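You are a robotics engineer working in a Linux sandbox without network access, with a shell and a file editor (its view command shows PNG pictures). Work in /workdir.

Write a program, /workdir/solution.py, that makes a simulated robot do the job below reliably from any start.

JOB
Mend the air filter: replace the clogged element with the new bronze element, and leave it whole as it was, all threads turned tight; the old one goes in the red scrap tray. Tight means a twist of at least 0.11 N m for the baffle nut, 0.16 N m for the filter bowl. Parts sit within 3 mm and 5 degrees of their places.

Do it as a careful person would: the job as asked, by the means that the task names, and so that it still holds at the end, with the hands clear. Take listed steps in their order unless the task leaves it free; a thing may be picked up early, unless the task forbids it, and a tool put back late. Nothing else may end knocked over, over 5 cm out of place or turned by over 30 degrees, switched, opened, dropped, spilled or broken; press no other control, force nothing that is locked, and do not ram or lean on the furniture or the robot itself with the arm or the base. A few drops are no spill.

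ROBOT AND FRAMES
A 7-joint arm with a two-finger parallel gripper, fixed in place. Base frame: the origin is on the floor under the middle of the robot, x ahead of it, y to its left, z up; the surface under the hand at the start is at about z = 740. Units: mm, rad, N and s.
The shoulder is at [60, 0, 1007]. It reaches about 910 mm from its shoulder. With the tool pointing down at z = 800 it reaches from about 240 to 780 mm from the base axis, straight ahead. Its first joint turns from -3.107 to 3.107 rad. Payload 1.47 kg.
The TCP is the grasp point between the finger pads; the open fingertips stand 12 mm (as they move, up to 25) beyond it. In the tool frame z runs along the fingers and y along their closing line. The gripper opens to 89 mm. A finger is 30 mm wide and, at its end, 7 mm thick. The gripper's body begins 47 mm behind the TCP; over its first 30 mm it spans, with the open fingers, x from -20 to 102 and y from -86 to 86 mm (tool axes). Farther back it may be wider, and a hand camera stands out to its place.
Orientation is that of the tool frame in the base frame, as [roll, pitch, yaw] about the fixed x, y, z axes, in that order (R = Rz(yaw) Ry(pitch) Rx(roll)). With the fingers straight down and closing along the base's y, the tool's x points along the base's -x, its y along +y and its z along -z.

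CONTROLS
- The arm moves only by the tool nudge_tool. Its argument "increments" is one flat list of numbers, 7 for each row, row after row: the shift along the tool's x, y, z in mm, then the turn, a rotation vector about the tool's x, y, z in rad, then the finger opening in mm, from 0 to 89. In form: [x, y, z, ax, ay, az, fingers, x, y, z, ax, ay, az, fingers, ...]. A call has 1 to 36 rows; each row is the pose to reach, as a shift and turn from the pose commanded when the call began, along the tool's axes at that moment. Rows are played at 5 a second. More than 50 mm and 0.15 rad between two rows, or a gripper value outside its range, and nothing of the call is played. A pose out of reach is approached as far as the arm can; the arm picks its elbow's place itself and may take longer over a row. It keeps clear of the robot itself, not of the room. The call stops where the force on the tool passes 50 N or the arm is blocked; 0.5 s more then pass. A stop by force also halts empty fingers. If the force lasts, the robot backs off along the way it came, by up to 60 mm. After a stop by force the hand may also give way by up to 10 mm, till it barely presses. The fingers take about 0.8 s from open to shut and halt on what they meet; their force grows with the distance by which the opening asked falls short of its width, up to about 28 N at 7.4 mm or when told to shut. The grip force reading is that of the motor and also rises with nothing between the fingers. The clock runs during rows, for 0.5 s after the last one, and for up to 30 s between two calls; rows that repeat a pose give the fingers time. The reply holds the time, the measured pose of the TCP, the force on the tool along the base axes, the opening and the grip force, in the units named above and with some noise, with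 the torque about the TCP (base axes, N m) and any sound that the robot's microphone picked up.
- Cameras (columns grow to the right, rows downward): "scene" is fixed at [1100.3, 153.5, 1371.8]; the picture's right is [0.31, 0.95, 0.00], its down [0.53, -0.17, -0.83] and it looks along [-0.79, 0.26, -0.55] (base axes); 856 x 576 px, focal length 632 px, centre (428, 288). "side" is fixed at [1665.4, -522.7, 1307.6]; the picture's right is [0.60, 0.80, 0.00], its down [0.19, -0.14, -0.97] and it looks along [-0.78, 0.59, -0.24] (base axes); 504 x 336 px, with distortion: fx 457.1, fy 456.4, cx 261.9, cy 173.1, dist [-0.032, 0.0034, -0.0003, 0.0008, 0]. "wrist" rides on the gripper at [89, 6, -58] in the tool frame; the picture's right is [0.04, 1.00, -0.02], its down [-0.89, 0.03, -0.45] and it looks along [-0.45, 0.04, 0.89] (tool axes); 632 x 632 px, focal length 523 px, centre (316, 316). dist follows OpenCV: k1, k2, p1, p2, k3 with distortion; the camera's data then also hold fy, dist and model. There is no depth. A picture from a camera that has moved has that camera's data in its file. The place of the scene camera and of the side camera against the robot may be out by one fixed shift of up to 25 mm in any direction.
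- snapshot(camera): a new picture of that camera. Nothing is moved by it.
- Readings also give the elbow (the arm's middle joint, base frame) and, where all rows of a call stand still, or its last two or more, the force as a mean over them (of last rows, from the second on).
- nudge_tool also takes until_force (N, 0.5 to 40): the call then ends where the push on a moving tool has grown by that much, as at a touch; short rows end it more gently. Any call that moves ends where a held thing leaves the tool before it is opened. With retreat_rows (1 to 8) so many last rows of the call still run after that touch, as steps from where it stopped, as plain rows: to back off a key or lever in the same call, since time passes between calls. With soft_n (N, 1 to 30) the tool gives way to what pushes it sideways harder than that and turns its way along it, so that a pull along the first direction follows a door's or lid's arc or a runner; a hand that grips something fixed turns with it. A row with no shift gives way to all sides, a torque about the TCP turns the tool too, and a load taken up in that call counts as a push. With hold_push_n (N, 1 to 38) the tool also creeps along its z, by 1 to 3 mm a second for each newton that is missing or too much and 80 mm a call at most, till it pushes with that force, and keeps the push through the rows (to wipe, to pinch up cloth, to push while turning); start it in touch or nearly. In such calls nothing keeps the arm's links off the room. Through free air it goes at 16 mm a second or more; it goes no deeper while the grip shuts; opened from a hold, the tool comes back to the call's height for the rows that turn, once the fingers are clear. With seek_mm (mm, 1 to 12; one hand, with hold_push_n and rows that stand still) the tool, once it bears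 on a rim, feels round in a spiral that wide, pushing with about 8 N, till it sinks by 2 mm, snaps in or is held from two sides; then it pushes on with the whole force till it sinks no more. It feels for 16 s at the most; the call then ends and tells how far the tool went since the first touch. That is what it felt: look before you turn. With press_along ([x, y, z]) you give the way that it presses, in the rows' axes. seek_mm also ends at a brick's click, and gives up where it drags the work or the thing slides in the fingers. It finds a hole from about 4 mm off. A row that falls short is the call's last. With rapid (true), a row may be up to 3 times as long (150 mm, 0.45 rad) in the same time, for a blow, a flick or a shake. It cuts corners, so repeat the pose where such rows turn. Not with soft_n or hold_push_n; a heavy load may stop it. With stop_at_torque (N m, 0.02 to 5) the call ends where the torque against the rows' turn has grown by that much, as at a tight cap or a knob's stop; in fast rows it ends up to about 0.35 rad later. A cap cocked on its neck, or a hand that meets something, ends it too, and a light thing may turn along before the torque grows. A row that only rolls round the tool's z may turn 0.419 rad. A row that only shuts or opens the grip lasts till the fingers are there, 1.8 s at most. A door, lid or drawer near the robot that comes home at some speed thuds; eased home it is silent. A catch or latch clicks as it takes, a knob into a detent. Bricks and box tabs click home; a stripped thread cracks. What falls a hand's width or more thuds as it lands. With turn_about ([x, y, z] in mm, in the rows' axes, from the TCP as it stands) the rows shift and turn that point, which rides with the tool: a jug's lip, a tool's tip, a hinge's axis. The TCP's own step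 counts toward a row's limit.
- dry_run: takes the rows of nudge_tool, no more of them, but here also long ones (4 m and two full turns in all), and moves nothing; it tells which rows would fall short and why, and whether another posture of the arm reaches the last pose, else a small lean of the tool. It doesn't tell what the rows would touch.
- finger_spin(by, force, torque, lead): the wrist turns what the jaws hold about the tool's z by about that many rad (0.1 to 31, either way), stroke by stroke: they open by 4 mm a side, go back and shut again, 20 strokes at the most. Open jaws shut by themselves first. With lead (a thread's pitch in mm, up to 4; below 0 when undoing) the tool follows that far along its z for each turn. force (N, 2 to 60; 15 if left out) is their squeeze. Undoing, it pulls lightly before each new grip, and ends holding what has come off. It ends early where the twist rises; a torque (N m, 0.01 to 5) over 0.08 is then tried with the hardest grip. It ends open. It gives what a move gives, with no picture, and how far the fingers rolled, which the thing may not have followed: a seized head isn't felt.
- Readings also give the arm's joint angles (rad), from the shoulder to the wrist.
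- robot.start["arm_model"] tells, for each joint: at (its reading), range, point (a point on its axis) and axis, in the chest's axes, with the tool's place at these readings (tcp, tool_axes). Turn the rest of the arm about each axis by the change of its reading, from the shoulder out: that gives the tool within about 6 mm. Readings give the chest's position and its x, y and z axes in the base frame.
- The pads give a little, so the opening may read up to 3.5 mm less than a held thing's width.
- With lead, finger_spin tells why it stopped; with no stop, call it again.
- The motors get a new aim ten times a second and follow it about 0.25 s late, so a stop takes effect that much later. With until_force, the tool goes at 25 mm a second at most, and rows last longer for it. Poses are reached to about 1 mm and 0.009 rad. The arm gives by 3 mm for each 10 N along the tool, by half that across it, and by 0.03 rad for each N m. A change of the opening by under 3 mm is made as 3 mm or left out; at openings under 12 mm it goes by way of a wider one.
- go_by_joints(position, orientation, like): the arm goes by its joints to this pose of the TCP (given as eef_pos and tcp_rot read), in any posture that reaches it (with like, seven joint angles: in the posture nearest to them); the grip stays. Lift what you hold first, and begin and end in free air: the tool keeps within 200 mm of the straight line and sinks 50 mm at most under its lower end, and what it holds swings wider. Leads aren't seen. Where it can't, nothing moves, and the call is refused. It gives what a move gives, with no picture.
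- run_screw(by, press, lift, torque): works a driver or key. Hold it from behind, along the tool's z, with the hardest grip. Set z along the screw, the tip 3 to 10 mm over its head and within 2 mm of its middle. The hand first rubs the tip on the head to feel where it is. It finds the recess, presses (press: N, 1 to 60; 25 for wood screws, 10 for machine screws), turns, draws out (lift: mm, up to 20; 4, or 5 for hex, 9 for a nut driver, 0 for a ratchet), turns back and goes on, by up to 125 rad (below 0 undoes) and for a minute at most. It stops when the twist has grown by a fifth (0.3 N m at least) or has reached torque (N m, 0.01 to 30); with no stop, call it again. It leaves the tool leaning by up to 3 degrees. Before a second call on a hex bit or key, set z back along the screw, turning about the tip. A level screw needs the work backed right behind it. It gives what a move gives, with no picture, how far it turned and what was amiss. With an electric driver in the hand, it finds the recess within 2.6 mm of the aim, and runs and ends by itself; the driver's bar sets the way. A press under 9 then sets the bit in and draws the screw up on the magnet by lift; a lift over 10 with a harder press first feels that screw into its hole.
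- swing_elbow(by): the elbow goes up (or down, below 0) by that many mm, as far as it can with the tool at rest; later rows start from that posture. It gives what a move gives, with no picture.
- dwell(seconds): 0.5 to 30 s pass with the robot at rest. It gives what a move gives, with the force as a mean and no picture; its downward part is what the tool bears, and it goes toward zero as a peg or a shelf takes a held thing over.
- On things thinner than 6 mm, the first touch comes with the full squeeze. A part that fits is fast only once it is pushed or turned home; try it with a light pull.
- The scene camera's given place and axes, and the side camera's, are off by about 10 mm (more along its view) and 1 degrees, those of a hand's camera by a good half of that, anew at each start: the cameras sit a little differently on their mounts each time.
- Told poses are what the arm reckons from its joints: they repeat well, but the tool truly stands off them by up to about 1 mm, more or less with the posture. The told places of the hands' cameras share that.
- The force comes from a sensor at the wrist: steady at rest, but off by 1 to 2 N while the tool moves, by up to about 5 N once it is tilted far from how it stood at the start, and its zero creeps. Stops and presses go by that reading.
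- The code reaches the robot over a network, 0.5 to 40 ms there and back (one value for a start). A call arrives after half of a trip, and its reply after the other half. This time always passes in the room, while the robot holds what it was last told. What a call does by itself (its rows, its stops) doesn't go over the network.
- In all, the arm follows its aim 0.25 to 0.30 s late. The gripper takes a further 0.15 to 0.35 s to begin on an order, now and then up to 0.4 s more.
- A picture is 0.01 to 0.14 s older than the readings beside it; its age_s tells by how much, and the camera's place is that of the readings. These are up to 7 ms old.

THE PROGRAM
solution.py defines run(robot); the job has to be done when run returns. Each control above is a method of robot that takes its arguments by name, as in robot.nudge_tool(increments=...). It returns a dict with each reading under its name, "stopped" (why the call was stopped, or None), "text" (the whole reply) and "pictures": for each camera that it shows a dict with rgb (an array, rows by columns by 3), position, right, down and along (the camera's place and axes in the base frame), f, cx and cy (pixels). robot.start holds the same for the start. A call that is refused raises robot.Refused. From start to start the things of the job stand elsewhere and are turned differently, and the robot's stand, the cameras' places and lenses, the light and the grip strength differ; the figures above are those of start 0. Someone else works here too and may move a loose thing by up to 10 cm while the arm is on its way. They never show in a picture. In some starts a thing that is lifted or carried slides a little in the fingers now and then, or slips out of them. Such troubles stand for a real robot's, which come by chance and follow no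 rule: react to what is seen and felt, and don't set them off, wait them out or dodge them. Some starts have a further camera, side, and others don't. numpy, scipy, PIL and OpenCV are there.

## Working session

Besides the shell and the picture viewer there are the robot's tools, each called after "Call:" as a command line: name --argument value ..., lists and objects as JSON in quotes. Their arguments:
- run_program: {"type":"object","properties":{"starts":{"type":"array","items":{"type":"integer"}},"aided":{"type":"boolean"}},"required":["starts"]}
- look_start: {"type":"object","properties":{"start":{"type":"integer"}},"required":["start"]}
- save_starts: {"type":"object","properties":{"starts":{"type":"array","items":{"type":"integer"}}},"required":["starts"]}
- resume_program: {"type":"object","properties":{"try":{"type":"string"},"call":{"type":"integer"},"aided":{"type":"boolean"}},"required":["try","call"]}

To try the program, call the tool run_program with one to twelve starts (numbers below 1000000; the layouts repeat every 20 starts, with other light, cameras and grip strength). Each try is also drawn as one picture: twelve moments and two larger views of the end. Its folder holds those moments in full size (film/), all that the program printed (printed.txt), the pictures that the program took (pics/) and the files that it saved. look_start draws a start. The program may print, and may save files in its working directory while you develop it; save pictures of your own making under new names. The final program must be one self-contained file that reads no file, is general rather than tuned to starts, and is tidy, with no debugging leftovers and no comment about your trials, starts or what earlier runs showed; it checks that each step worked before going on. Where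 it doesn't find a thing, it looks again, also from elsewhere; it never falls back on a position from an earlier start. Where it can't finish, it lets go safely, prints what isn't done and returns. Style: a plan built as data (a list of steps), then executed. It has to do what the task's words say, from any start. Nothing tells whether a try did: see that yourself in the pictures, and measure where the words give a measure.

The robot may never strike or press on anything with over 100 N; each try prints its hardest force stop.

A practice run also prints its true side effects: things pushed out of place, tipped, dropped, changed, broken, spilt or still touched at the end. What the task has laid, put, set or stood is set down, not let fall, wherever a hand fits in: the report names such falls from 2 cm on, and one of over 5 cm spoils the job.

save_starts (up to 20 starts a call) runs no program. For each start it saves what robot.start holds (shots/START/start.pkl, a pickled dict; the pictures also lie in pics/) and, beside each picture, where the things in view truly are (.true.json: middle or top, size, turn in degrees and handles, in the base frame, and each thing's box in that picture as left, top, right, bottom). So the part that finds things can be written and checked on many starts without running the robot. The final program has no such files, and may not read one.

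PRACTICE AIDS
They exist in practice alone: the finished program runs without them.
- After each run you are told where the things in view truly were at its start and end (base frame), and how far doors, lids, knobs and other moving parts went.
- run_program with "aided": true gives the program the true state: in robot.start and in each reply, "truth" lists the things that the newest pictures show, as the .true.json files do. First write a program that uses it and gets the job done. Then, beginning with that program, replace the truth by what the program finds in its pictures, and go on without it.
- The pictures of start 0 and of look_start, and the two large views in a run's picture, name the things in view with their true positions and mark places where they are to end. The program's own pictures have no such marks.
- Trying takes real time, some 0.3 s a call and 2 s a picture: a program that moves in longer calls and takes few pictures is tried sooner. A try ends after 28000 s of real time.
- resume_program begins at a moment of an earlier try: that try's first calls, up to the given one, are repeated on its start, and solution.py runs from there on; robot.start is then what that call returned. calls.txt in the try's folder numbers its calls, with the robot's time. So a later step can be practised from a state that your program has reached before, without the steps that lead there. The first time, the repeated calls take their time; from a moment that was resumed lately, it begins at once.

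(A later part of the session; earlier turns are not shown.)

```bash
cd /workdir && cat dev/build.sh && wc -l dev/p*.py
```

```text
#!/bin/bash
# build.sh [extra files]: assemble solution.py
cd /workdir/dev; cat p0_head.py p1_parts.py p2_view.py p3_vision.py p4_arm.py p5_bench.py p6_job.py "$@" > ../solution.py; python3 -m py_compile ../solution.py && wc -l ../solution.py
python3 lint.py
   60 dev/p0_head.py
   41 dev/p1_parts.py
  105 dev/p2_view.py
  214 dev/p3_vision.py
  209 dev/p4_arm.py
  330 dev/p5_bench.py
  389 dev/p6_job.py
 1348 total
```

```bash
cd /workdir && cat dev/p6_job.py
```

```text
LOW_LEAN = -0.6     # a lying part is taken at this lean, and stood up at a quarter turn more
STROKE = 3.2        # about how far the wrist rolls between two grips when it spins a part
PROOF_TWIST = 0.22  # well over the 0.11 and 0.16 that the nut and the bowl have to bear
PROOF_READINGS = 4  # in a row, since a single one may be a jolt


class Grip:
    """A way of closing the jaws on a part, and what follows from it for setting the part down."""

    def __init__(self, part, pose, stance):
        self.part, self.pose, self.stance = part, pose, stance
        x, y, z = pose.axis @ stance.tool
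        endwise, righting = abs(y) > 0.7, round(math.atan2(x, -z), 2)
        self.stands = not endwise and -0.65 < righting < 1.1
        self.lean = righting if self.stands else stance.lean
        base = pose.foot if self.stands else at_height(stance.tcp, part.lowest(pose))
        self.base = (base - stance.tcp) @ stance.tool  # what meets the bench, in the tool's axes
        self.coaxial = self.stands and not righting and math.hypot(*self.base[:2]) < 1
        self.width = part.height if endwise else part.width
        self.opening = self.width + (24 if self.coaxial else 13)

    def merit(self, obstacles):
        """That of its stance, less for a shallow grip and for one that has to be changed on the way."""
        shallow = self.base[2] > self.part.grip + 5
        handling = 30 * (not self.coaxial) + 25 * (not self.stands) + 30 * shallow
        return self.stance.merit(obstacles, self.opening) - handling

    def over(self, point, yaw):
        """The stance that sets the part down at a point."""
        return Stance(point - tool_axes(yaw, self.lean) @ self.base, yaw, self.lean)

    def ease(self, stance, obstacles):
        """The merit of a stance for setting the part down, and for taking it up again if it lies."""
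        again = Stance(stance.tcp, stance.yaw + self.pose.bearing - self.stance.yaw, LOW_LEAN)
        return min(s.merit(obstacles, self.width + 20) for s in [stance] + [again] * (not self.stands))

    def ease_at(self, point, obstacles):
        """The same for a place. Where the part couldn't be stood up before, it can't be now."""
        futile = not self.stands and apart(point, self.stance.tcp) < 100
        stances = [self.over(point, yaw) for yaw in all_round(point)[2::4]]
        return max(self.ease(stance, obstacles) for stance in stances) - 60 * futile


def grips(part, pose):
    """The ways of gripping a part, with the fingertips clear of what it rests on."""
    def across(pose, along=part.grip):
        yaws = pose.bearing + np.array([0, math.pi]) if pose.tilt else all_round(pose.foot)
        return [(pose, along, yaw) for yaw in yaws]

    holds = across(pose)
    if len(part.pieces) == 1 and pose.tilt > 0.9:
        holds += across(Pose(pose.foot + pose.axis * part.height, -pose.axis))
        holds += [(pose, part.height / 2, pose.bearing + side * math.pi / 2) for side in (-1, 1)]
    elif len(part.pieces) == 1:
        holds += across(pose, part.height + 10)
    for lean, aside in [*itertools.product((0, 0.3, -0.3), (0, 7, -7)), (0.6, 0), (LOW_LEAN, 0)]:
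        for way_up, along, yaw in holds:
            tcp = way_up.foot + way_up.axis * along + heading(yaw) * aside
            floor = part.lowest(pose) + 2 + FINGERTIP * math.cos(lean) + 15 * abs(math.sin(lean))
            yield Grip(part, way_up, Stance(at_height(tcp, max(tcp[2], floor)), yaw, lean))


class Mechanic:
    """The steps of the job. Each finds out how things stand, so it can be tried again."""

    def __init__(self, robot):
        self.arm = Arm(robot)
        self.bench = Bench(self.arm)
        self.grip = None    # while a part is carried
        self.fallen = None  # the part that last left the fingers without being set down

    def survey(self):
        self.bench.survey()

    def set_aside(self, part):
        """If a part is on the filter, take it off and put it on the bench."""
        bench = self.bench
        if bench.over_filter(bench.locate(part)):
            self.pick(part)
            self.park()
            require(not bench.over_filter(bench.locate(part)), f"the {part.name} is still on the filter")

    def scrap(self, part):
        """Set a part down in the scrap tray, unless that has been done."""
        bench, fallen, self.fallen = self.bench, self.fallen, None
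        bench.locate_tray()
        if not bench.in_tray(bench.locate(part)) or fallen == part:
            self.take(part)
            self.set_down(lambda: at_height(bench.tray.mean(0), bench.z + TRAY_FLOOR))
            bench.locate_tray()
            require(bench.in_tray(bench.locate(part)), f"the {part.name} isn't in the tray")

    def mount(self, part):
        """Bring a part from the bench to its place on the filter; screw it tight if it has a thread."""
        self.set_aside(part)
        self.take(part)
        self.lower_onto_filter()
        if part.lead:
            self.tighten(part)
        self.let_go()
        self.check_seat(part)

    def withdraw(self):
        """Let go of anything held, setting it down somewhere else than here, and raise the hand."""
        arm, bench = self.arm, self.bench
        if self.grip and arm.holds(self.grip.width):
            bench.ground = bench.ground[apart(bench.ground, arm.tcp) > 50]
            self.lift()
            self.park()
        elif self.grip:
            self.fallen = self.grip.part
            bench.places[self.fallen] = Pose(at_height(arm.tcp, bench.z), UP)
        if arm.tcp[2] < bench.z + 200 or not arm.opening:
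            self.let_go()

    def unload(self):
        """Lower what is held until something bears it, and let go."""
        if self.grip:
            self.arm.move(self.arm.stance.at_height(self.bench.z + FINGERTIP), step=2, touch=4)
        self.let_go()

    def take(self, part):
        """Get a part upright into the upright hand, if need be by way of a better place."""
        self.pick(part)
        for _ in range(3):
            if not self.grip.coaxial:
                self.park()
                self.bench.locate(part)
                self.pick(part)
        require(self.grip.coaxial, f"the {part.name} doesn't stay upright")

    def choose_grip(self, part, threaded):
        """The best way of gripping a part that was just seen; if hemmed in, it is eased out first."""
        bench = self.bench
        for _ in range(6):
            pose = bench.seated(part) if threaded else bench.places[part]
            obstacles = bench.obstacles_for(part, part.middle(pose))
            ways = {grip.stance: grip for grip in grips(part, pose) if grip.coaxial or not threaded}
            grip = ways[self.arm.choose(ways, lambda stance: ways[stance].merit(obstacles))]
            require(grip.stance.slack >= 0, f"the {part.name} is out of reach")
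            if grip.stance.clearance(obstacles, grip.opening) > -4:
                return grip
            require(not bench.on_stud(pose), "there is no room round the filter")
            self.ease_out(part, pose, obstacles)
            bench.locate(part)
        raise Mishap(f"the {part.name} is hemmed in")

    def ease_out(self, part, pose, obstacles):
        """Roll or slide a part toward open bench, under a light touch of the shut fingers."""
        arm, middle = self.arm, pose.foot + pose.axis * part.height / 2
        quarters = np.array([1, 3] if pose.tilt > 0.9 else [0, 1, 2, 3])
        sides = heading(pose.bearing + math.pi / 2 * quarters)
        way = max(sides, key=lambda side: np.linalg.norm(obstacles - middle - 25 * side, axis=1).min())
        top = middle + UP * (part.radius * math.sin(pose.tilt) + part.height / 2 * abs(pose.axis[2]))
        yaws = math.atan2(way[1], way[0]) + np.array([0, math.pi])
        stances = [Stance(top - FINGERTIP * tool_axes(yaw, lean)[:, 2], yaw, lean)
                   for yaw in yaws for lean in (0, 0.3, -0.3)]
        stance = arm.choose(stances, lambda s: s.merit(obstacles, 0) - 40 * abs(s.lean))
        arm.opening = 0
        self.bench.travel(stance.raised(40))
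        arm.move(stance.raised(-10), step=1.5, touch=2)
        require(abs(arm.tcp[2] - stance.tcp[2]) < 9, f"the {part.name} is hemmed in")
        arm.play(arm.rows(arm.path(arm.stance.shifted(45 * way), 2.5)), hold_push_n=3)
        arm.move(arm.stance.raised(60), step=10)
        arm.opening = OPEN

    def pick(self, part):
        """Grip a part, unscrew it if it is on its thread, and lift it."""
        arm, bench = self.arm, self.bench
        threaded = part.lead and bench.on_stud(bench.places[part])
        grip = self.choose_grip(part, threaded)
        pose, stance, arm.opening = grip.pose, grip.stance, grip.opening
        watched = not threaded and not stance.lean
        bench.travel(stance.raised(70))
        if watched:
            seen = bench.refit(part, pose, [bench.sight()])
            require(seen.plausible, f"the {part.name} isn't where it was")
            stance, pose = stance.shifted(part.middle(seen) - part.middle(pose)), seen
        arm.settle(stance.raised(50))
        if arm.move(stance, step=5, touch=6):
            require(arm.tcp[2] < stance.tcp[2] + 8, f"the fingers met something at the {part.name}")
            stance = stance.at_height(arm.tcp[2] + 1.5)
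        arm.settle(stance)
        if watched and grip.coaxial:  # between the fingers it is shaded, and only partly in view
            seen = fit(part, [bench.sight()], pose, 8)
            require(seen.score > 0.6 * part.crisp and apart(seen.foot, pose.foot) < 3,
                    f"the {part.name} has moved")
        if threaded:
            self.unscrew(part)
        else:
            arm.set_fingers(0)
        require(arm.holds(grip.width), f"the fingers missed the {part.name}")
        self.grip = Grip(part, pose, stance)
        del bench.places[part]
        self.lift()

    def lift(self):
        """Raise the held part slowly until it is off the bench, or clear of the filter's stud."""
        arm, bench, foot = self.arm, self.bench, self.held_foot()
        rise = max(20, (bench.z + 120 - foot[2]) * (apart(foot, bench.filter) < 30))
        caught = arm.move(arm.stance.raised(rise), step=4, touch=15)
        require(not caught, f"the {self.grip.part.name} doesn't come free")
        self.check_grip()

    def held_foot(self):
        return self.arm.tcp + self.arm.tool @ self.grip.base

    def gauge_slide(self, sight):
        """Note how far the sight shows the held part to have slid down in the fingers."""
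        foot = self.held_foot()
        seen = fit_standing(self.grip.part, [sight], foot - UP * 13, 0.5, rise=18)
        if seen.plausible and foot[2] - seen.foot[2] > 2:
            self.grip.base[2] += foot[2] - seen.foot[2]

    def check_grip(self):
        require(self.arm.holds(self.grip.width), f"the {self.grip.part.name} slipped out of the fingers")

    def spin(self, part, way, **options):
        """Give a part two turns on (way 1) or off (-1). Returns why that stopped, and the mm gained."""
        stop = self.arm.call("finger_spin", by=12.5 * way, force=28, lead=way * part.lead, **options)
        self.arm.opening = 0 if "come off" in stop else part.width + 12
        return stop, abs(self.arm.reply["fingers rolled"]) * part.lead / math.tau

    def line_up(self, part, gap, roll):
        """Put the open fingers round a part that is about that far from its seat."""
        tcp = self.bench.seated(part).foot + UP * (part.grip + np.clip(gap, 0, part.travel))
        self.arm.settle(Stance(tcp, azimuth(tcp) + roll))

    def unscrew(self, part):
        """Turn a part until it has come off its thread; it is then still held."""
        arm, gap, stop = self.arm, 0.0, ""
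        for _ in range(10):
            self.line_up(part, gap, -STROKE / 2)
            if stop:  # it binds: ease it back a little
                arm.set_fingers(0)
                arm.play([[0, 0, 0.1 * k, 0, 0, 0.33 * k] for k in (1, 2, 3)], stop_at_torque=0.3)
            stop, gained = self.spin(part, -1)
            if "come off" in stop:
                return
            gap += gained
        raise Mishap(f"the {part.name} doesn't come off its thread")

    def tighten(self, part):
        """Turn a part down its thread until it is tight."""
        gap = part.travel
        for _ in range(10):
            stop, gained = self.spin(part, 1, torque=part.twist)
            gap -= gained
            if stop and self.nip_up(part):
                require(gap < 0.3 * part.travel, f"the {part.name} jams on its thread")
                return
            require(gap > -4, f"the {part.name} doesn't take its thread")
            self.line_up(part, gap, STROKE / 2)
        raise Mishap(f"the {part.name} doesn't get tight")

    def nip_up(self, part):
        """Turn a part on, bit by bit, until it bears the proof twist at rest. Tells whether it does."""
        arm, unloaded, readings = self.arm, self.arm.twist, 0
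        arm.set_fingers(0)
        for _ in range(70):
            arm.play([[0, 0, 0, 0, 0, 0 if readings else 0.012]])
            readings = readings + 1 if arm.twist - unloaded > PROOF_TWIST else 0
            if readings == PROOF_READINGS:
                break
        arm.set_fingers(part.width + 12)
        return readings == PROOF_READINGS

    def carry_to(self, point):
        """Carry the held part over a point, and look. Returns the stance for setting it there."""
        arm, bench, grip, part = self.arm, self.bench, self.grip, self.grip.part
        obstacles = bench.obstacles_for(part, point)
        yaw = arm.choose([grip.over(point, yaw) for yaw in all_round(point)],
                         lambda stance: grip.ease(stance, obstacles)).yaw
        hang = math.hypot(*grip.base, part.radius)
        bench.travel(grip.over(at_height(point, bench.z + 138), yaw), hang)
        self.check_grip()
        sight = bench.sight()
        bench.take_stock(sight, but=part)
        if grip.coaxial:
            self.gauge_slide(sight)
        return grip.over(point, yaw)

    def park(self):
        self.set_down(lambda: self.bench.free_spot(self.grip.ease_at))

    def set_down(self, choose):
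        """Set the held part down where choose says, asking it again after a look from there."""
        arm, part = self.arm, self.grip.part
        for _ in range(4):
            point = choose()
            stance = self.carry_to(point)
            if apart(choose(), point) < 15:
                break
        leeway = 16 if self.grip.coaxial else 30  # only in a coaxial grip is a slide seen
        require(not arm.move(stance.raised(leeway), step=8, touch=5), "something is in the way")
        require(arm.move(stance.raised(-30), step=1.5, touch=3), f"nothing bears the {part.name}")
        self.check_grip()
        self.bench.places[part] = Pose(point, UP)
        self.let_go()

    def let_go(self):
        """Open the fingers and lift them clear."""
        arm, self.grip = self.arm, None
        if not arm.opening:
            arm.set_fingers(min(arm.reply["grip_width"] + 20, OPEN))
        arm.move(arm.stance.raised(70), step=15)
        arm.opening = OPEN

    def lower_onto_filter(self):
        """Lower the held part over the stud until it rests on its seat or on the start of its thread."""
        arm, part = self.arm, self.grip.part
        rest = self.bench.seated(part).foot + UP * part.travel
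        stance = self.carry_to(rest)
        if not arm.move(stance.raised(12), step=5, touch=4):
            arm.settle(stance.raised(12))
            arm.move(stance.raised(-10), step=1, touch=3)
        self.check_grip()
        arm.play(np.zeros((5, 6)), hold_push_n=6)
        if arm.tcp[2] > stance.tcp[2] + 2:
            self.gauge_slide(self.bench.sight())
            stance = self.grip.over(rest, stance.yaw)
        if arm.tcp[2] > stance.tcp[2] + 2:  # it stands on a rim
            arm.play(np.zeros((10, 6)), hold_push_n=6, seek_mm=5)
        self.check_grip()
        require(abs(arm.tcp[2] - stance.tcp[2]) < 3, f"the {part.name} doesn't go on")
        self.bench.places[part], self.grip = Pose(rest, UP), None

    def check_seat(self, part):
        """See from two sides that a part sits where it belongs."""
        bench, seat = self.bench, self.bench.seated(part).foot
        sights = [bench.sight_from(seat, roll, part.seat + part.height + 80) for roll in (-1.2, 1.2)]
        pose = fit_standing(part, sights, seat + UP * part.travel / 2, 8, rise=part.travel / 2 + 3)
        require(pose.plausible, f"the {part.name} isn't on the filter")
        bench.places[part] = pose
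        error = pose.foot - seat
        require(apart(error, 0) < 2.5 and abs(error[2]) < 3,
                f"the {part.name} is off by {error.round(1)} mm")


@dataclass(frozen=True)
class Step:
    goal: str
    action: Callable
    parts: tuple = ()


PLAN = [
    Step("find the filter and map the bench", Mechanic.survey),
    Step("unscrew the filter bowl and stand it aside", Mechanic.set_aside, (BOWL,)),
    Step("unscrew the baffle nut and lay it aside", Mechanic.set_aside, (NUT,)),
    Step("put the clogged element in the scrap tray", Mechanic.scrap, (OLD,)),
    Step("seat the bronze element", Mechanic.mount, (NEW,)),
    Step("screw the baffle nut on tight", Mechanic.mount, (NUT,)),
    Step("screw the filter bowl on tight", Mechanic.mount, (BOWL,)),
    Step("see that the clogged element is still in the tray", Mechanic.scrap, (OLD,)),
    Step("take the hand clear", Mechanic.withdraw),
]
RECOVERY = 3 * [Step("free the hand", Mechanic.withdraw)] + [Step("unload the hand", Mechanic.unload)]
ATTEMPTS = 10


def attempt(mechanic, step):
    try:
        step.action(mechanic, *step.parts)
        return True
    except (Mishap, mechanic.arm.robot.Refused) as trouble:
        print(f"Trying to {step.goal}: {trouble}.")
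        return False


def accomplish(mechanic, step):
    """Try a step until it works, freeing the hand safely after each failure."""
    for _ in range(ATTEMPTS):
        if attempt(mechanic, step):
            return True
        if not any(attempt(mechanic, remedy) for remedy in RECOVERY):
            break
    return False


def run(robot):
    mechanic = Mechanic(robot)
    for number, step in enumerate(PLAN):
        if not accomplish(mechanic, step):
            print("Not done:", "; ".join(rest.goal for rest in PLAN[number:]))
            return
    print("The filter is mended.")
```

```bash
cd /workdir && cat dev/p0_head.py dev/p1_parts.py dev/p4_arm.py
```

```text
"""Mend the air filter: take it apart, scrap the clogged element, rebuild it round the bronze one.

The hand camera is calibrated on the bench itself, parts are found by fitting their shapes to
its pictures, and whatever is set down or fitted is finished by touch. Units: mm, rad, N, N m.
"""
import contextlib
import functools
import itertools
import math
from dataclasses import dataclass, replace
from typing import Callable

import cv2
import numpy as np
from scipy.optimize import least_squares
from scipy.spatial.transform import Rotation

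UP = np.array([0.0, 0.0, 1.0])
SHOULDER = np.array([60.0, 0.0, 1007.0])
LEFTMOST = 1.6  # beyond this azimuth the arm comes near the mast on its stand
NOMINAL_BENCH = 740.0
TRAY_FLOOR, TRAY_RIM = 4.0, 30.0
CLOSE_UP, OVERVIEW = 215, 305  # heights of the TCP over the bench for taking pictures
OPEN = 89.0
FINGERTIP = 24.2  # how far the shut fingers reach beyond the TCP


class Mishap(Exception):
    """Something went wrong that another attempt may put right."""


class OutOfReach(Mishap):
    """The arm fell short of a pose."""


def require(condition, complaint):
    if not condition:
        raise Mishap(complaint)


def unit(v):
    return v / np.maximum(np.linalg.norm(v, axis=-1, keepdims=True), 1e-9)


def heading(angle):
    """The level direction at this angle, or one for each of many."""
    return np.stack([np.cos(angle), np.sin(angle), np.zeros_like(angle)], -1)


def azimuth(point):
    return math.atan2(point[1] - SHOULDER[1], point[0] - SHOULDER[0])


def apart(a, b):
    """The distance as seen from above."""
    return np.linalg.norm((np.asarray(a) - b)[..., :2], axis=-1)


def at_height(point, z):
    return np.array([point[0], point[1], z], float)


@dataclass(frozen=True)
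class Part:
    """A round part. Its heights run from its foot."""
    name: str
    pieces: tuple        # cylinders: (colour, radius, from, to, bore radius)
    seat: float          # how high its foot is over the bench when it is fitted
    grip: float          # where the TCP goes to hold it from above
    width: float         # between the pads
    crisp: float         # how clearly its edges must show for a match to count
    taper: float = 0.0   # how its axis slopes when it lies
    lead: float = 0.0    # pitch of its thread
    travel: float = 0.0  # from the start of the thread to its seat
    twist: float = 0.0   # at which spinning it on ends

    @property
    def radius(self):
        return self.pieces[0][1]

    @property
    def height(self):
        return self.pieces[-1][3]

    def middle(self, pose):
        """The middle of its first piece, which is the one that its colour gives away."""
        return pose.foot + pose.axis * self.pieces[0][3] / 2

    def lowest(self, pose):
        """The height of what it rests on."""
        return pose.foot[2] - self.radius * math.sin(pose.tilt)


BOWL = Part("filter bowl", (("blue", 28.6, 0, 18, 0), (None, 25.7, 18, 72, 0),
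                            ("brass", 5.9, 92, 98, 0), ("brass", 3.4, 98, 106, 0)),
            seat=48.5, grip=66, width=51.5, crisp=0.42, taper=0.053,
            lead=2.0, travel=4.7, twist=0.28)
NUT = Part("baffle nut", (("white", 17, 0, 14, 4.3),),
           seat=100, grip=26, width=34, crisp=0.5, lead=1.25, travel=7.5, twist=0.2)
OLD = Part("clogged element", (("dark", 14.7, 0, 42, 9.5),), seat=58, grip=31, width=29, crisp=0.6)
NEW = Part("bronze element", (("bronze", 14.7, 0, 42, 9.5),), seat=58, grip=31, width=29, crisp=0.6)


def tool_axes(yaw, lean=0.0):
    """The tool pointing down, turned about the vertical and leaning about its closing line.

    The camera is on the side that yaw points to, and a lean above 0 raises it.
    """
    return Rotation.from_euler("ZXY", [yaw, math.pi, lean]).as_matrix()


def wrap(angle):
    return (angle + math.pi) % math.tau - math.pi


@dataclass(frozen=True, eq=False)
class Stance:
    """A pose of the hand."""
    tcp: np.ndarray
    yaw: float
    lean: float = 0.0

    def tool(self):
        return tool_axes(self.yaw, self.lean)

    def wrist(self):
        along = self.tool[:, 2]
        flange = self.tcp - 247 * along
        return flange + 76 * unit(np.cross(np.cross(along, SHOULDER - flange), along))

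    @property
    def slack(self):
        """How much farther the arm could stretch."""
        return 643 - np.linalg.norm(self.wrist - SHOULDER)

    @property
    def upright(self):
        return replace(self, lean=0.0)

    @property
    def off_mast(self):
        """The stance swung about the shoulder, if need be, until the arm is clear of the mast."""
        turn = min(LEFTMOST + 0.2 - azimuth(self.tcp), 0)
        tcp = SHOULDER + Rotation.from_rotvec(UP * turn).apply(self.tcp - SHOULDER)
        return replace(self, tcp=tcp, yaw=self.yaw + turn)

    def near(self, other, distance):
        turn = abs(wrap(self.yaw - other.yaw)) + abs(self.lean - other.lean)
        return np.linalg.norm(self.tcp - other.tcp) <= distance and turn <= 0.1

    def shifted(self, by):
        return replace(self, tcp=self.tcp + by)

    def raised(self, by):
        return self.shifted(UP * by)

    def at_height(self, z):
        return self.raised(z - self.tcp[2])

    def within_reach(self):
        """The nearest stance on the line from the shoulder's axis that the arm can take."""
        outward = heading(azimuth(self.tcp))
        stance = self.shifted(outward * max(270 - apart(self.tcp, SHOULDER), 0))
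        while stance.slack < 0 and apart(stance.tcp, SHOULDER) > 270:
            stance = stance.shifted(outward * (stance.slack - 0.1))
        return stance

    def clearance(self, points, opening):
        """The least distance from the hand and wrist to the points; below 0 for a point inside."""
        boxes = np.array([  # in the tool's axes: x from, x to, half of y, z to
            (-15, 15, opening / 2 + 12, 25), (-18, 18, 86, -8), (-40, 40, 86, -47),
            (-20, 102, 30, -47), (-75, 105, 60, -77)])
        x, y, z = ((points - self.tcp) @ self.tool).T[:, :, None]
        gaps = np.array([np.maximum(boxes[:, 0] - x, x - boxes[:, 1]), abs(y) - boxes[:, 2],
                         np.maximum(z - boxes[:, 3], -300 - z)])
        to_boxes = np.linalg.norm(np.maximum(gaps, 0), axis=0) + np.minimum(gaps.max(0), 0)
        return np.c_[to_boxes, np.linalg.norm(points - self.wrist, axis=1) - 95].min(initial=999)

    def merit(self, obstacles, opening):
        """Its clearance, less what it costs in reach and in awkward postures of the arm."""
        clearance = self.clearance(obstacles, opening)
        roll = abs(wrap(self.yaw - azimuth(self.tcp)))
        straight_wrist = max(math.sin(self.lean) * math.cos(roll) - 0.2, 0)
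        stretch = 0.4 * max(40 - self.slack, 0) + 300 * (self.slack < 0)
        toward_mast = max(azimuth(self.wrist) - LEFTMOST - 0.2, 0)
        strain = stretch + 2 * roll + 15 * (roll > 2.6) + 150 * straight_wrist + 300 * toward_mast
        return min(clearance, 30) + 15 * min(clearance - 2, 0) - strain


class Arm:
    """The robot's controls, in the base frame."""

    def __init__(self, robot):
        self.robot = robot
        self.reply = robot.start
        self.opening = OPEN

    @property
    def tcp(self):
        return np.array(self.reply["eef_pos"], float)

    @property
    def tool(self):
        return Rotation.from_euler("xyz", self.reply["tcp_rot"]).as_matrix()

    @property
    def stance(self):
        tool = self.tool
        return Stance(self.tcp, math.atan2(tool[0, 1], -tool[1, 1]), math.atan2(tool[2, 0], -tool[2, 2]))

    @property
    def joints(self):
        return np.array(self.reply["joint angles"], float)

    @property
    def twist(self):
        return self.reply["wrist_torque"][2]

    def call(self, control, **arguments):
        """Use a control, and tell why it stopped if it did."""
        self.reply = getattr(self.robot, control)(**arguments)
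        return self.reply["stopped"] or ""

    def picture(self, camera="wrist"):
        return self.robot.snapshot(camera=camera)["pictures"][camera]

    def rows(self, stances):
        """The shifts and turns that lead through the stances; turns run on past half a turn."""
        tcp, tool, rows = self.tcp, self.tool, []
        for stance in stances:
            turn = Rotation.from_matrix(tool.T @ stance.tool).as_rotvec()
            if rows and np.linalg.norm(turn - rows[-1][3:]) > math.pi:
                turn -= math.tau * unit(turn)
            rows.append(np.r_[(stance.tcp - tcp) @ tool, turn])
        pieces = math.ceil(max(np.linalg.norm(rows[0][:3]) / 45, np.linalg.norm(rows[0][3:]) / 0.135, 1))
        return [rows[0] * k / pieces for k in range(1, pieces)] + rows

    def increments(self, rows):
        return [float(value) for row in rows for value in (*row, self.opening)]

    def play(self, rows, **options):
        return self.call("nudge_tool", increments=self.increments(rows), **options)

    def set_fingers(self, opening):
        self.opening = opening
        self.play(np.zeros((1, 6)))

    def holds(self, width):
        return self.opening == 0 and -5 < self.reply["grip_width"] - width < 7

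    def path(self, goal, step):
        """Stances along a straight line, with the wrist rolling the way that has room."""
        now = self.stance
        turn = wrap(goal.yaw - now.yaw)
        last_joint = self.joints[6] + wrap(azimuth(goal.tcp) - azimuth(now.tcp)) - turn
        turn += last_joint - wrap(last_joint)
        shift, tip = goal.tcp - now.tcp, goal.lean - now.lean
        count = math.ceil(max(np.linalg.norm(shift) / step, math.hypot(turn, tip) / 0.13, 1))
        return [Stance(now.tcp + shift * k, now.yaw + turn * k, now.lean + tip * k).within_reach()
                for k in np.arange(1, count + 1) / count]

    def can_reach(self, goal):
        way = self.path(goal.at_height(max(self.tcp[2], goal.tcp[2] + 70)), 40)[::-3][::-1]
        reply = self.robot.dry_run(increments=self.increments(self.rows(way + [goal])))
        return "would fall short" not in reply

    def choose(self, stances, merit):
        """The stance of most merit that is in reach."""
        ranked = sorted(stances, key=merit, reverse=True)
        return next(filter(self.can_reach, ranked[:40]), ranked[0])

    def move(self, goal, step=30, touch=None):
        """Go to a stance. With touch (N), stop on meeting something and tell whether that happened."""
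        way = self.path(goal, step)
        options = {"until_force": touch} if touch else {}
        for first in range(0, len(way), 22):
            stretch = way[first:first + 22]
            stop = self.play(self.rows(stretch + stretch[-1:]), **options)
            if "as much as was asked" in stop:
                return True
            require(not stop, f"the arm stopped: {stop}")
            self.check_at(stretch[-1], 15)
        return False

    def settle(self, goal):
        """Go to a stance, and make up for what the move fell short by."""
        for _ in range(3):
            self.move(goal)
            if self.stance.near(goal.within_reach(), 0.8):
                break
        self.check_at(goal.within_reach(), 5)

    def check_at(self, stance, distance):
        if not self.stance.near(stance, distance):
            raise OutOfReach("the arm can't get there")

    def raise_elbow(self):
        """Keep the elbow from sagging to one side, where the forearm would meet the stand's mast."""
        if abs(math.sin(self.joints[2])) > 0.3:
            self.call("swing_elbow", by=200)

    def untwist(self, z):
        """If the upper arm has rolled over, swing it back, with the empty hand at a free height z."""
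        if abs(self.joints[2]) > 1.7:
            self.move(self.stance.at_height(z))
            for reach, swing in ((460, -40), (600, 200)):
                self.move(Stance(at_height(SHOULDER + reach * heading(0.9), z), 0.9))
                self.call("swing_elbow", by=swing)
```

```bash
cd /workdir && cat dev/p5_bench.py
```

```text
SURVEY = [  # the views round the filter: roll, height, ahead, aside
    (2.4, OVERVIEW, 0, 40), (0.8, OVERVIEW, 40, -40),
    (-0.8, OVERVIEW, -10, 40), (-2.4, OVERVIEW, 30, -40),
    (-1.6, CLOSE_UP, 20, 0), (0, CLOSE_UP, 0, 25), (1.6, CLOSE_UP, 20, -25)]


def column(foot, radius, height):
    """Points over the top of an upright cylinder."""
    rings = heading(np.linspace(0, math.tau, 24, endpoint=False)) * np.reshape([1, 0.5], (2, 1, 1))
    return foot + UP * height + radius * rings.reshape(-1, 3)


def depth_inside(outline, point):
    return cv2.pointPolygonTest(np.float32(outline[:, :2]), (float(point[0]), float(point[1])), True)


def centroid(outline):
    moments = cv2.moments(np.float32(outline[:, :2]))
    return np.array([moments["m10"] / moments["m00"], moments["m01"] / moments["m00"], outline[0, 2]])


def all_round(point):
    """The yaws that the hand can take over a point."""
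    return azimuth(point) + np.linspace(-2.9, 2.9, 30)


def scene_sight(picture):
    height, width = picture["rgb"].shape[:2]
    middle = picture["rgb"][height // 3:-height // 3, width // 3:-width // 3]
    return Sight(picture, np.zeros(6), np.median(middle, axis=(0, 1)))


class Bench:
    """What is known of the bench and the things on it, and the looking that keeps it known."""

    def __init__(self, arm):
        self.arm = arm
        self.mount = np.zeros(6)
        self.z = NOMINAL_BENCH
        self.colour = None
        self.filter = None               # the point of the bench under the filter's stud
        self.housing = np.zeros((0, 3))
        self.leaflet = np.zeros((0, 3))
        self.ground = np.zeros((0, 3))   # spots with bare bench all round them
        self.tray = None                 # its corners
        self.places = {}                 # where each part was last seen

    def seated(self, part):
        return Pose(self.filter + UP * part.seat, UP)

    def over_filter(self, pose):
        return apart(pose.foot, self.filter) < 60 and pose.foot[2] > self.z + 30

    def on_stud(self, pose):
        return self.over_filter(pose) and apart(pose.foot, self.filter) < 8 and not pose.tilt

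    def in_tray(self, pose):
        return depth_inside(self.tray, pose.foot + pose.axis * OLD.height / 2) > 10

    def obstacles(self, but=None):
        """Points on the tops of everything that is known to stand here."""
        points = [self.leaflet, self.housing]
        if self.tray is not None:
            points += list(np.linspace(self.tray, np.roll(self.tray, 1, axis=0), 20))
        for part, pose in self.places.items():
            for _, radius, low, high, _ in part.pieces * (part != but):
                points += [column(pose.foot + pose.axis * along, radius, radius * math.sin(pose.tilt))
                           for along in (low, high)]
        return np.concatenate(points)

    def obstacles_for(self, part, point):
        """What to mind in holding a part at a point: over the filter, not what the part goes round."""
        points = self.obstacles(but=part)
        return points[np.maximum(apart(points, self.filter), apart(point, self.filter)) > 30]

    def travel(self, goal, hang=30):
        """Go up, upright over whatever is in the way, and down.

        The fingers and their load reach hang below the TCP.
        """
        arm, points, now = self.arm, self.obstacles(), self.arm.stance
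        tallest = points[len(self.leaflet):, 2].max(initial=self.z)
        z = max(tallest + 22 + hang, goal.tcp[2], min(now.tcp[2], self.z + 310))
        way = [stance.upright for stance in arm.path(goal, 30)] + [goal]
        while z < self.z + 320 and any(s.at_height(z).clearance(points, OPEN) < 15 for s in way):
            z += 20
        if not goal.at_height(z).near(now.at_height(z), 10):
            start, end = now.at_height(max(z, now.tcp[2])), goal.at_height(z)
            for stance in (start, start.upright, start.upright.off_mast, end.upright, end):
                if not stance.near(arm.stance, 3):
                    arm.move(stance)
            arm.raise_elbow()
        arm.settle(goal)

    def sight(self):
        return Sight(self.arm.picture(), self.mount, self.colour)

    def picture_from(self, point, roll, height, ahead=0, aside=0):
        """A picture from over a point, the TCP ahead and aside of it along the tool's level axes.

        Where that is out of reach the camera is turned to the side, whence it sees farther out.
        """
        for yaw in azimuth(point) + np.array([roll, math.copysign(max(abs(roll), 1.6), roll)]):
            stance = Stance(at_height(point, self.z + height) + tool_axes(yaw) @ [ahead, aside, 0], yaw)
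            if stance.slack > -25:
                break
        with contextlib.suppress(OutOfReach):
            self.travel(stance)
        return self.arm.picture()

    def sight_from(self, *lookout, **offsets):
        return Sight(self.picture_from(*lookout, **offsets), self.mount, self.colour)

    def blob_middles(self, part, sight, z):
        """Where things of the part's colour and rough size stand or lie at level z."""
        colour, radius, _, high, _ = part.pieces[0]
        blobs = sight.blobs(colour, z + high / 2, 0.2 * radius ** 2, 16 * radius ** 2)
        middles = [at_height(centroid(sight.on_plane(blob, z + high / 2)), z)
                   for blob in blobs if sight.shows(blob, 4).all()]
        return [m for m in middles if self.nearby(m) and not self.printed(m, sight)][:5]

    def nearby(self, point):
        on_this_bench = self.filter is None or apart(point, self.filter) < 560
        return on_this_bench and 200 < apart(point, SHOULDER) < 860

    def printed(self, point, sight):
        """Whether the sight shows the leaflet where the point would be."""
        face = self.leaflet[(self.leaflet - sight.eye) @ sight.axes[:, 2] > 20]
        if len(face) < 3:
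            return False
        outline = cv2.convexHull(np.float32(sight.project(face)))[:, 0]
        return depth_inside(outline, sight.project(point)) > 0

    def resting(self, part, sight):
        """How and where the part would rest at each blob of its colour; best match first."""
        middles = self.blob_middles(part, sight, self.z)
        poses = [max((fit_as(part, [sight], middle, part.radius) for fit_as in RESTING), key=score_of)
                 for middle in middles]
        return sorted(zip(poses, middles), key=lambda pair: -pair[0].score)

    def suspects(self, part, sight):
        """Points on the bench, or up on the filter, where the sight may show the part resting."""
        for pose, middle in self.resting(part, sight):
            if pose.plausible:
                yield middle
        for middle in self.blob_middles(part, sight, self.z + 80):
            if apart(middle, self.filter) < 40:
                yield middle

    def examine(self, part, point):
        """Look at such a point from two sides. Returns how the part stands, lies or else leans there."""
        height = 200 + (point[2] - self.z) / 2
        sights = [self.sight_from(point, roll, height) for roll in (-0.9, 0.9)]
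        shift = part.radius + 5
        return (best_of(fit_as(part, sights, point + UP * 4, shift, 5) for fit_as in RESTING)
                or best_of([fit_lying(part, sights, point, shift, 30, tip=math.pi / 2)]))

    def refit(self, part, pose, sights):
        """The part's pose as the sights show it, if it is about the pose given."""
        if self.on_stud(pose):
            halfway = self.filter + UP * (part.seat + part.travel / 2)
            return fit_standing(part, sights, halfway, 6, rise=part.travel / 2)
        return fit(part, sights, pose, 8, turn=0.3)

    def spot_tray(self, sight):
        """The corners of the tray or of as much of it as shows, and whether that is all of it."""
        for blob in sight.blobs("red", self.z + 15, 2500, 22000):
            low, high = (np.float32(sight.on_plane(blob, self.z + z)[:, :2]) for z in (0, TRAY_RIM))
            area, outline = cv2.intersectConvexConvex(low, high)
            box = cv2.minAreaRect(outline if area > 0 else high)
            short, long = sorted(box[1])
            corners = np.array([at_height(corner, self.z + TRAY_RIM) for corner in cv2.boxPoints(box)])
            if short < 125 and long < 155 and self.nearby(corners.mean(0)):
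                return corners, short > 92 and long > 121 and area > 0.85 * short * long
        return None, False

    def take_stock(self, sight, but=None):
        """Note where the sight shows the tray and the parts that stand on the bench."""
        corners, whole = self.spot_tray(sight)
        if whole:
            self.tray = corners
        for part in {BOWL, NUT, NEW} - {but}:
            last = self.places.get(part)
            if last and (self.on_stud(last) or self.refit(part, last, [sight]).convincing):
                continue
            middles = [m for m in self.blob_middles(part, sight, self.z) if apart(m, self.filter) > 60]
            for pose in best_of(fit_standing(part, [sight], m, part.radius) for m in middles)[:1]:
                self.places[part] = pose

    def lookouts(self):
        """Points, rolls and heights that between them show the whole bench."""
        rolls_by_azimuth = {0: (0, 1.6, -1.6), -0.55: (0, 1.6, -1.6, -2.5), 0.3: (-1.6, 0, 2.5)}
        for shift, rolls in rolls_by_azimuth.items():
            point = SHOULDER + 520 * heading(min(azimuth(self.filter) + shift, LEFTMOST + 0.15))
            for roll in rolls:
                yield point, roll, 320

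    def scene_hints(self, find):
        """Lookouts over the points that find picks out of a new picture of the scene camera."""
        for point in find(scene_sight(self.arm.picture("scene"))):
            yield point, 0, OVERVIEW

    def locate(self, part):
        """Find a part: where it was, else where the scene camera suggests, else anywhere."""
        def likely(sight):
            return [middle for _, middle in self.resting(part, sight)[:2]]

        self.arm.untwist(self.z + OVERVIEW)
        last, examined = self.places.get(part), []
        known = [(last.foot, 0, CLOSE_UP), (last.foot, 0, OVERVIEW)] if last else []
        for lookout in itertools.chain(known, self.scene_hints(likely), self.lookouts()):
            sight = self.sight_from(*lookout, ahead=30)
            self.take_stock(sight, but=part)
            poses = best_of(self.refit(part, pose, [sight]) for pose in (last, self.seated(part)) if pose)
            for point in [] if poses else self.suspects(part, sight):
                if all(np.linalg.norm(point - other) > 15 for other in examined):
                    examined.append(point)
                    poses = self.examine(part, point)
                    if poses:
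                        break
            if poses:
                self.places[part] = poses[0]
                return poses[0]
        raise Mishap(f"the {part.name} is nowhere to be seen")

    def locate_tray(self):
        """Find the tray in the same way."""
        def reds(sight):
            blobs = sight.blobs("red", self.z, 6000, 40000)
            middles = [centroid(sight.on_plane(blob, self.z)) for blob in blobs]
            return [middle for middle in middles if self.nearby(middle)][:3]

        known = [] if self.tray is None else [(self.tray.mean(0), 0, 240)]
        for point, roll, height in itertools.chain(known, self.scene_hints(reds), self.lookouts()):
            for _ in range(3):
                corners, whole = self.spot_tray(self.sight_from(point, roll, height, ahead=50))
                if whole:
                    self.tray = corners
                    return
                if corners is None:
                    break
                point, height = corners.mean(0), OVERVIEW
        raise Mishap("the scrap tray is nowhere to be seen")

    def free_spot(self, ease=lambda spot, obstacles: 0):
        """A handy place on the bare bench with room round it; ease tells how well it suits the hand."""
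        require(len(self.ground), "there is no free place on the bench")
        points = self.obstacles()
        tall = points[points[:, 2] > self.z + 45]

        def merit(spot):
            room = min(apart(points, spot).min(), 75) + 0.5 * min(apart(tall, spot).min(), 125)
            inland = min((apart(self.ground, spot) < 60).sum(), 12)
            remote = (0.1 * apart(spot, self.filter) + max(abs(apart(spot, SHOULDER) - 480) - 130, 0)
                      + 500 * max(azimuth(spot) - LEFTMOST, 0))
            return room + inland - remote + ease(spot, points)

        return max(self.ground, key=merit)

    def find_filter(self):
        """Find the filter by its blue collar, to within the hand camera's unknown mount error."""
        def bowls(sight):
            poses = [fit_standing(BOWL, [sight], middle, 30, rise=15)
                     for middle in self.blob_middles(BOWL, sight, self.z + BOWL.seat)]
            return [pose.foot for pose in best_of(poses)]

        sweep = [(SHOULDER + 580 * heading(azimuth(self.arm.tcp) + turn), 0, 330)
                 for turn in (0, 0.4, -0.4, 0.8, -0.8, 1.2, -1.2)]
        for point, roll, height in itertools.chain(self.scene_hints(bowls), sweep):
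            picture = self.picture_from(point, roll, height, ahead=30)
            view = View(picture)
            colours, shown = view.rectify(view.rgb, level_grid(point, self.z, 150, 5))
            self.colour = np.median(colours[shown], axis=0)
            for foot in bowls(Sight(picture, self.mount, self.colour)):
                self.filter = at_height(foot, self.z)
                self.places = {BOWL: self.seated(BOWL)}
                return
        raise Mishap("the filter is nowhere to be seen")

    def feel_height(self, spot):
        """The bench's height at a bare spot, by a light touch of the shut fingers."""
        arm = self.arm
        arm.opening = 0
        obstacles = self.obstacles()
        stance = arm.choose([Stance(spot + UP * FINGERTIP, yaw) for yaw in all_round(spot)],
                            lambda stance: stance.merit(obstacles, 0))
        self.travel(stance.raised(30))
        require(arm.move(stance.raised(-30), step=2, touch=3), "the bench isn't where it seemed")
        arm.move(arm.stance.raised(3))
        require(arm.move(arm.stance.raised(-7), step=0.5, touch=2), "the bench isn't where it seemed")
        z = arm.tcp[2] - FINGERTIP
        arm.move(arm.stance.raised(50))
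        arm.opening = OPEN
        return z

    def survey(self):
        """Look all round the filter: calibrate the hand camera and map the bench."""
        self.mount, self.z = np.zeros(6), NOMINAL_BENCH
        self.find_filter()
        pictures = [self.picture_from(self.filter, *lookout) for lookout in SURVEY]
        self.mount, self.z, spots = calibrate(pictures, self.filter)
        require(len(spots) > 80, "the hand camera could not be calibrated")
        views = [View(picture, self.mount) for picture in pictures]
        samples = [view.rectify(view.rgb, level_grid(self.filter, self.z, 170, 5)) for view in views[:4]]
        self.colour = np.median(np.concatenate([colours[shown] for colours, shown in samples]), axis=0)
        self.map_out(pictures, spots)
        z = self.feel_height(self.free_spot())
        self.mount[:3] += (z - self.z) * views[0].axes[2]
        self.z = z
        self.map_out(pictures, spots)

    def map_out(self, pictures, spots):
        """Note where the pictures show the filter, the things round it, and bare bench."""
        sights = [Sight(picture, self.mount, self.colour) for picture in pictures]
        bowl = fit_standing(BOWL, sights[4:], at_height(self.filter, self.z + BOWL.seat), 20, rise=4)
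        require(bowl.convincing, "the filter doesn't show clearly")
        self.filter = at_height(bowl.foot, self.z)
        self.places = {part: self.seated(part) for part in (BOWL, NUT, OLD)}
        self.housing = fit_housing(sights, self.filter)
        self.leaflet = fit_leaflet(sights[:4], self.filter)
        for sight in sights[:4]:
            self.take_stock(sight)
        spots = np.array([at_height(spot, self.z) for i, spot in enumerate(spots)
                          if (apart(spots[:i], spot) > 12).all()])
        patches = spots[:, None] + level_grid([0, 0], 0, 32, 8).reshape(1, -1, 3)
        bare = np.max([np.prod(sight.colour_at("bench", patches), axis=0) for sight in sights], axis=0)
        spots = spots[bare.mean(1) > 0.75]
        self.ground = np.array([spot for spot in spots if (apart(spots, spot) < 42).sum() >= 6])
```

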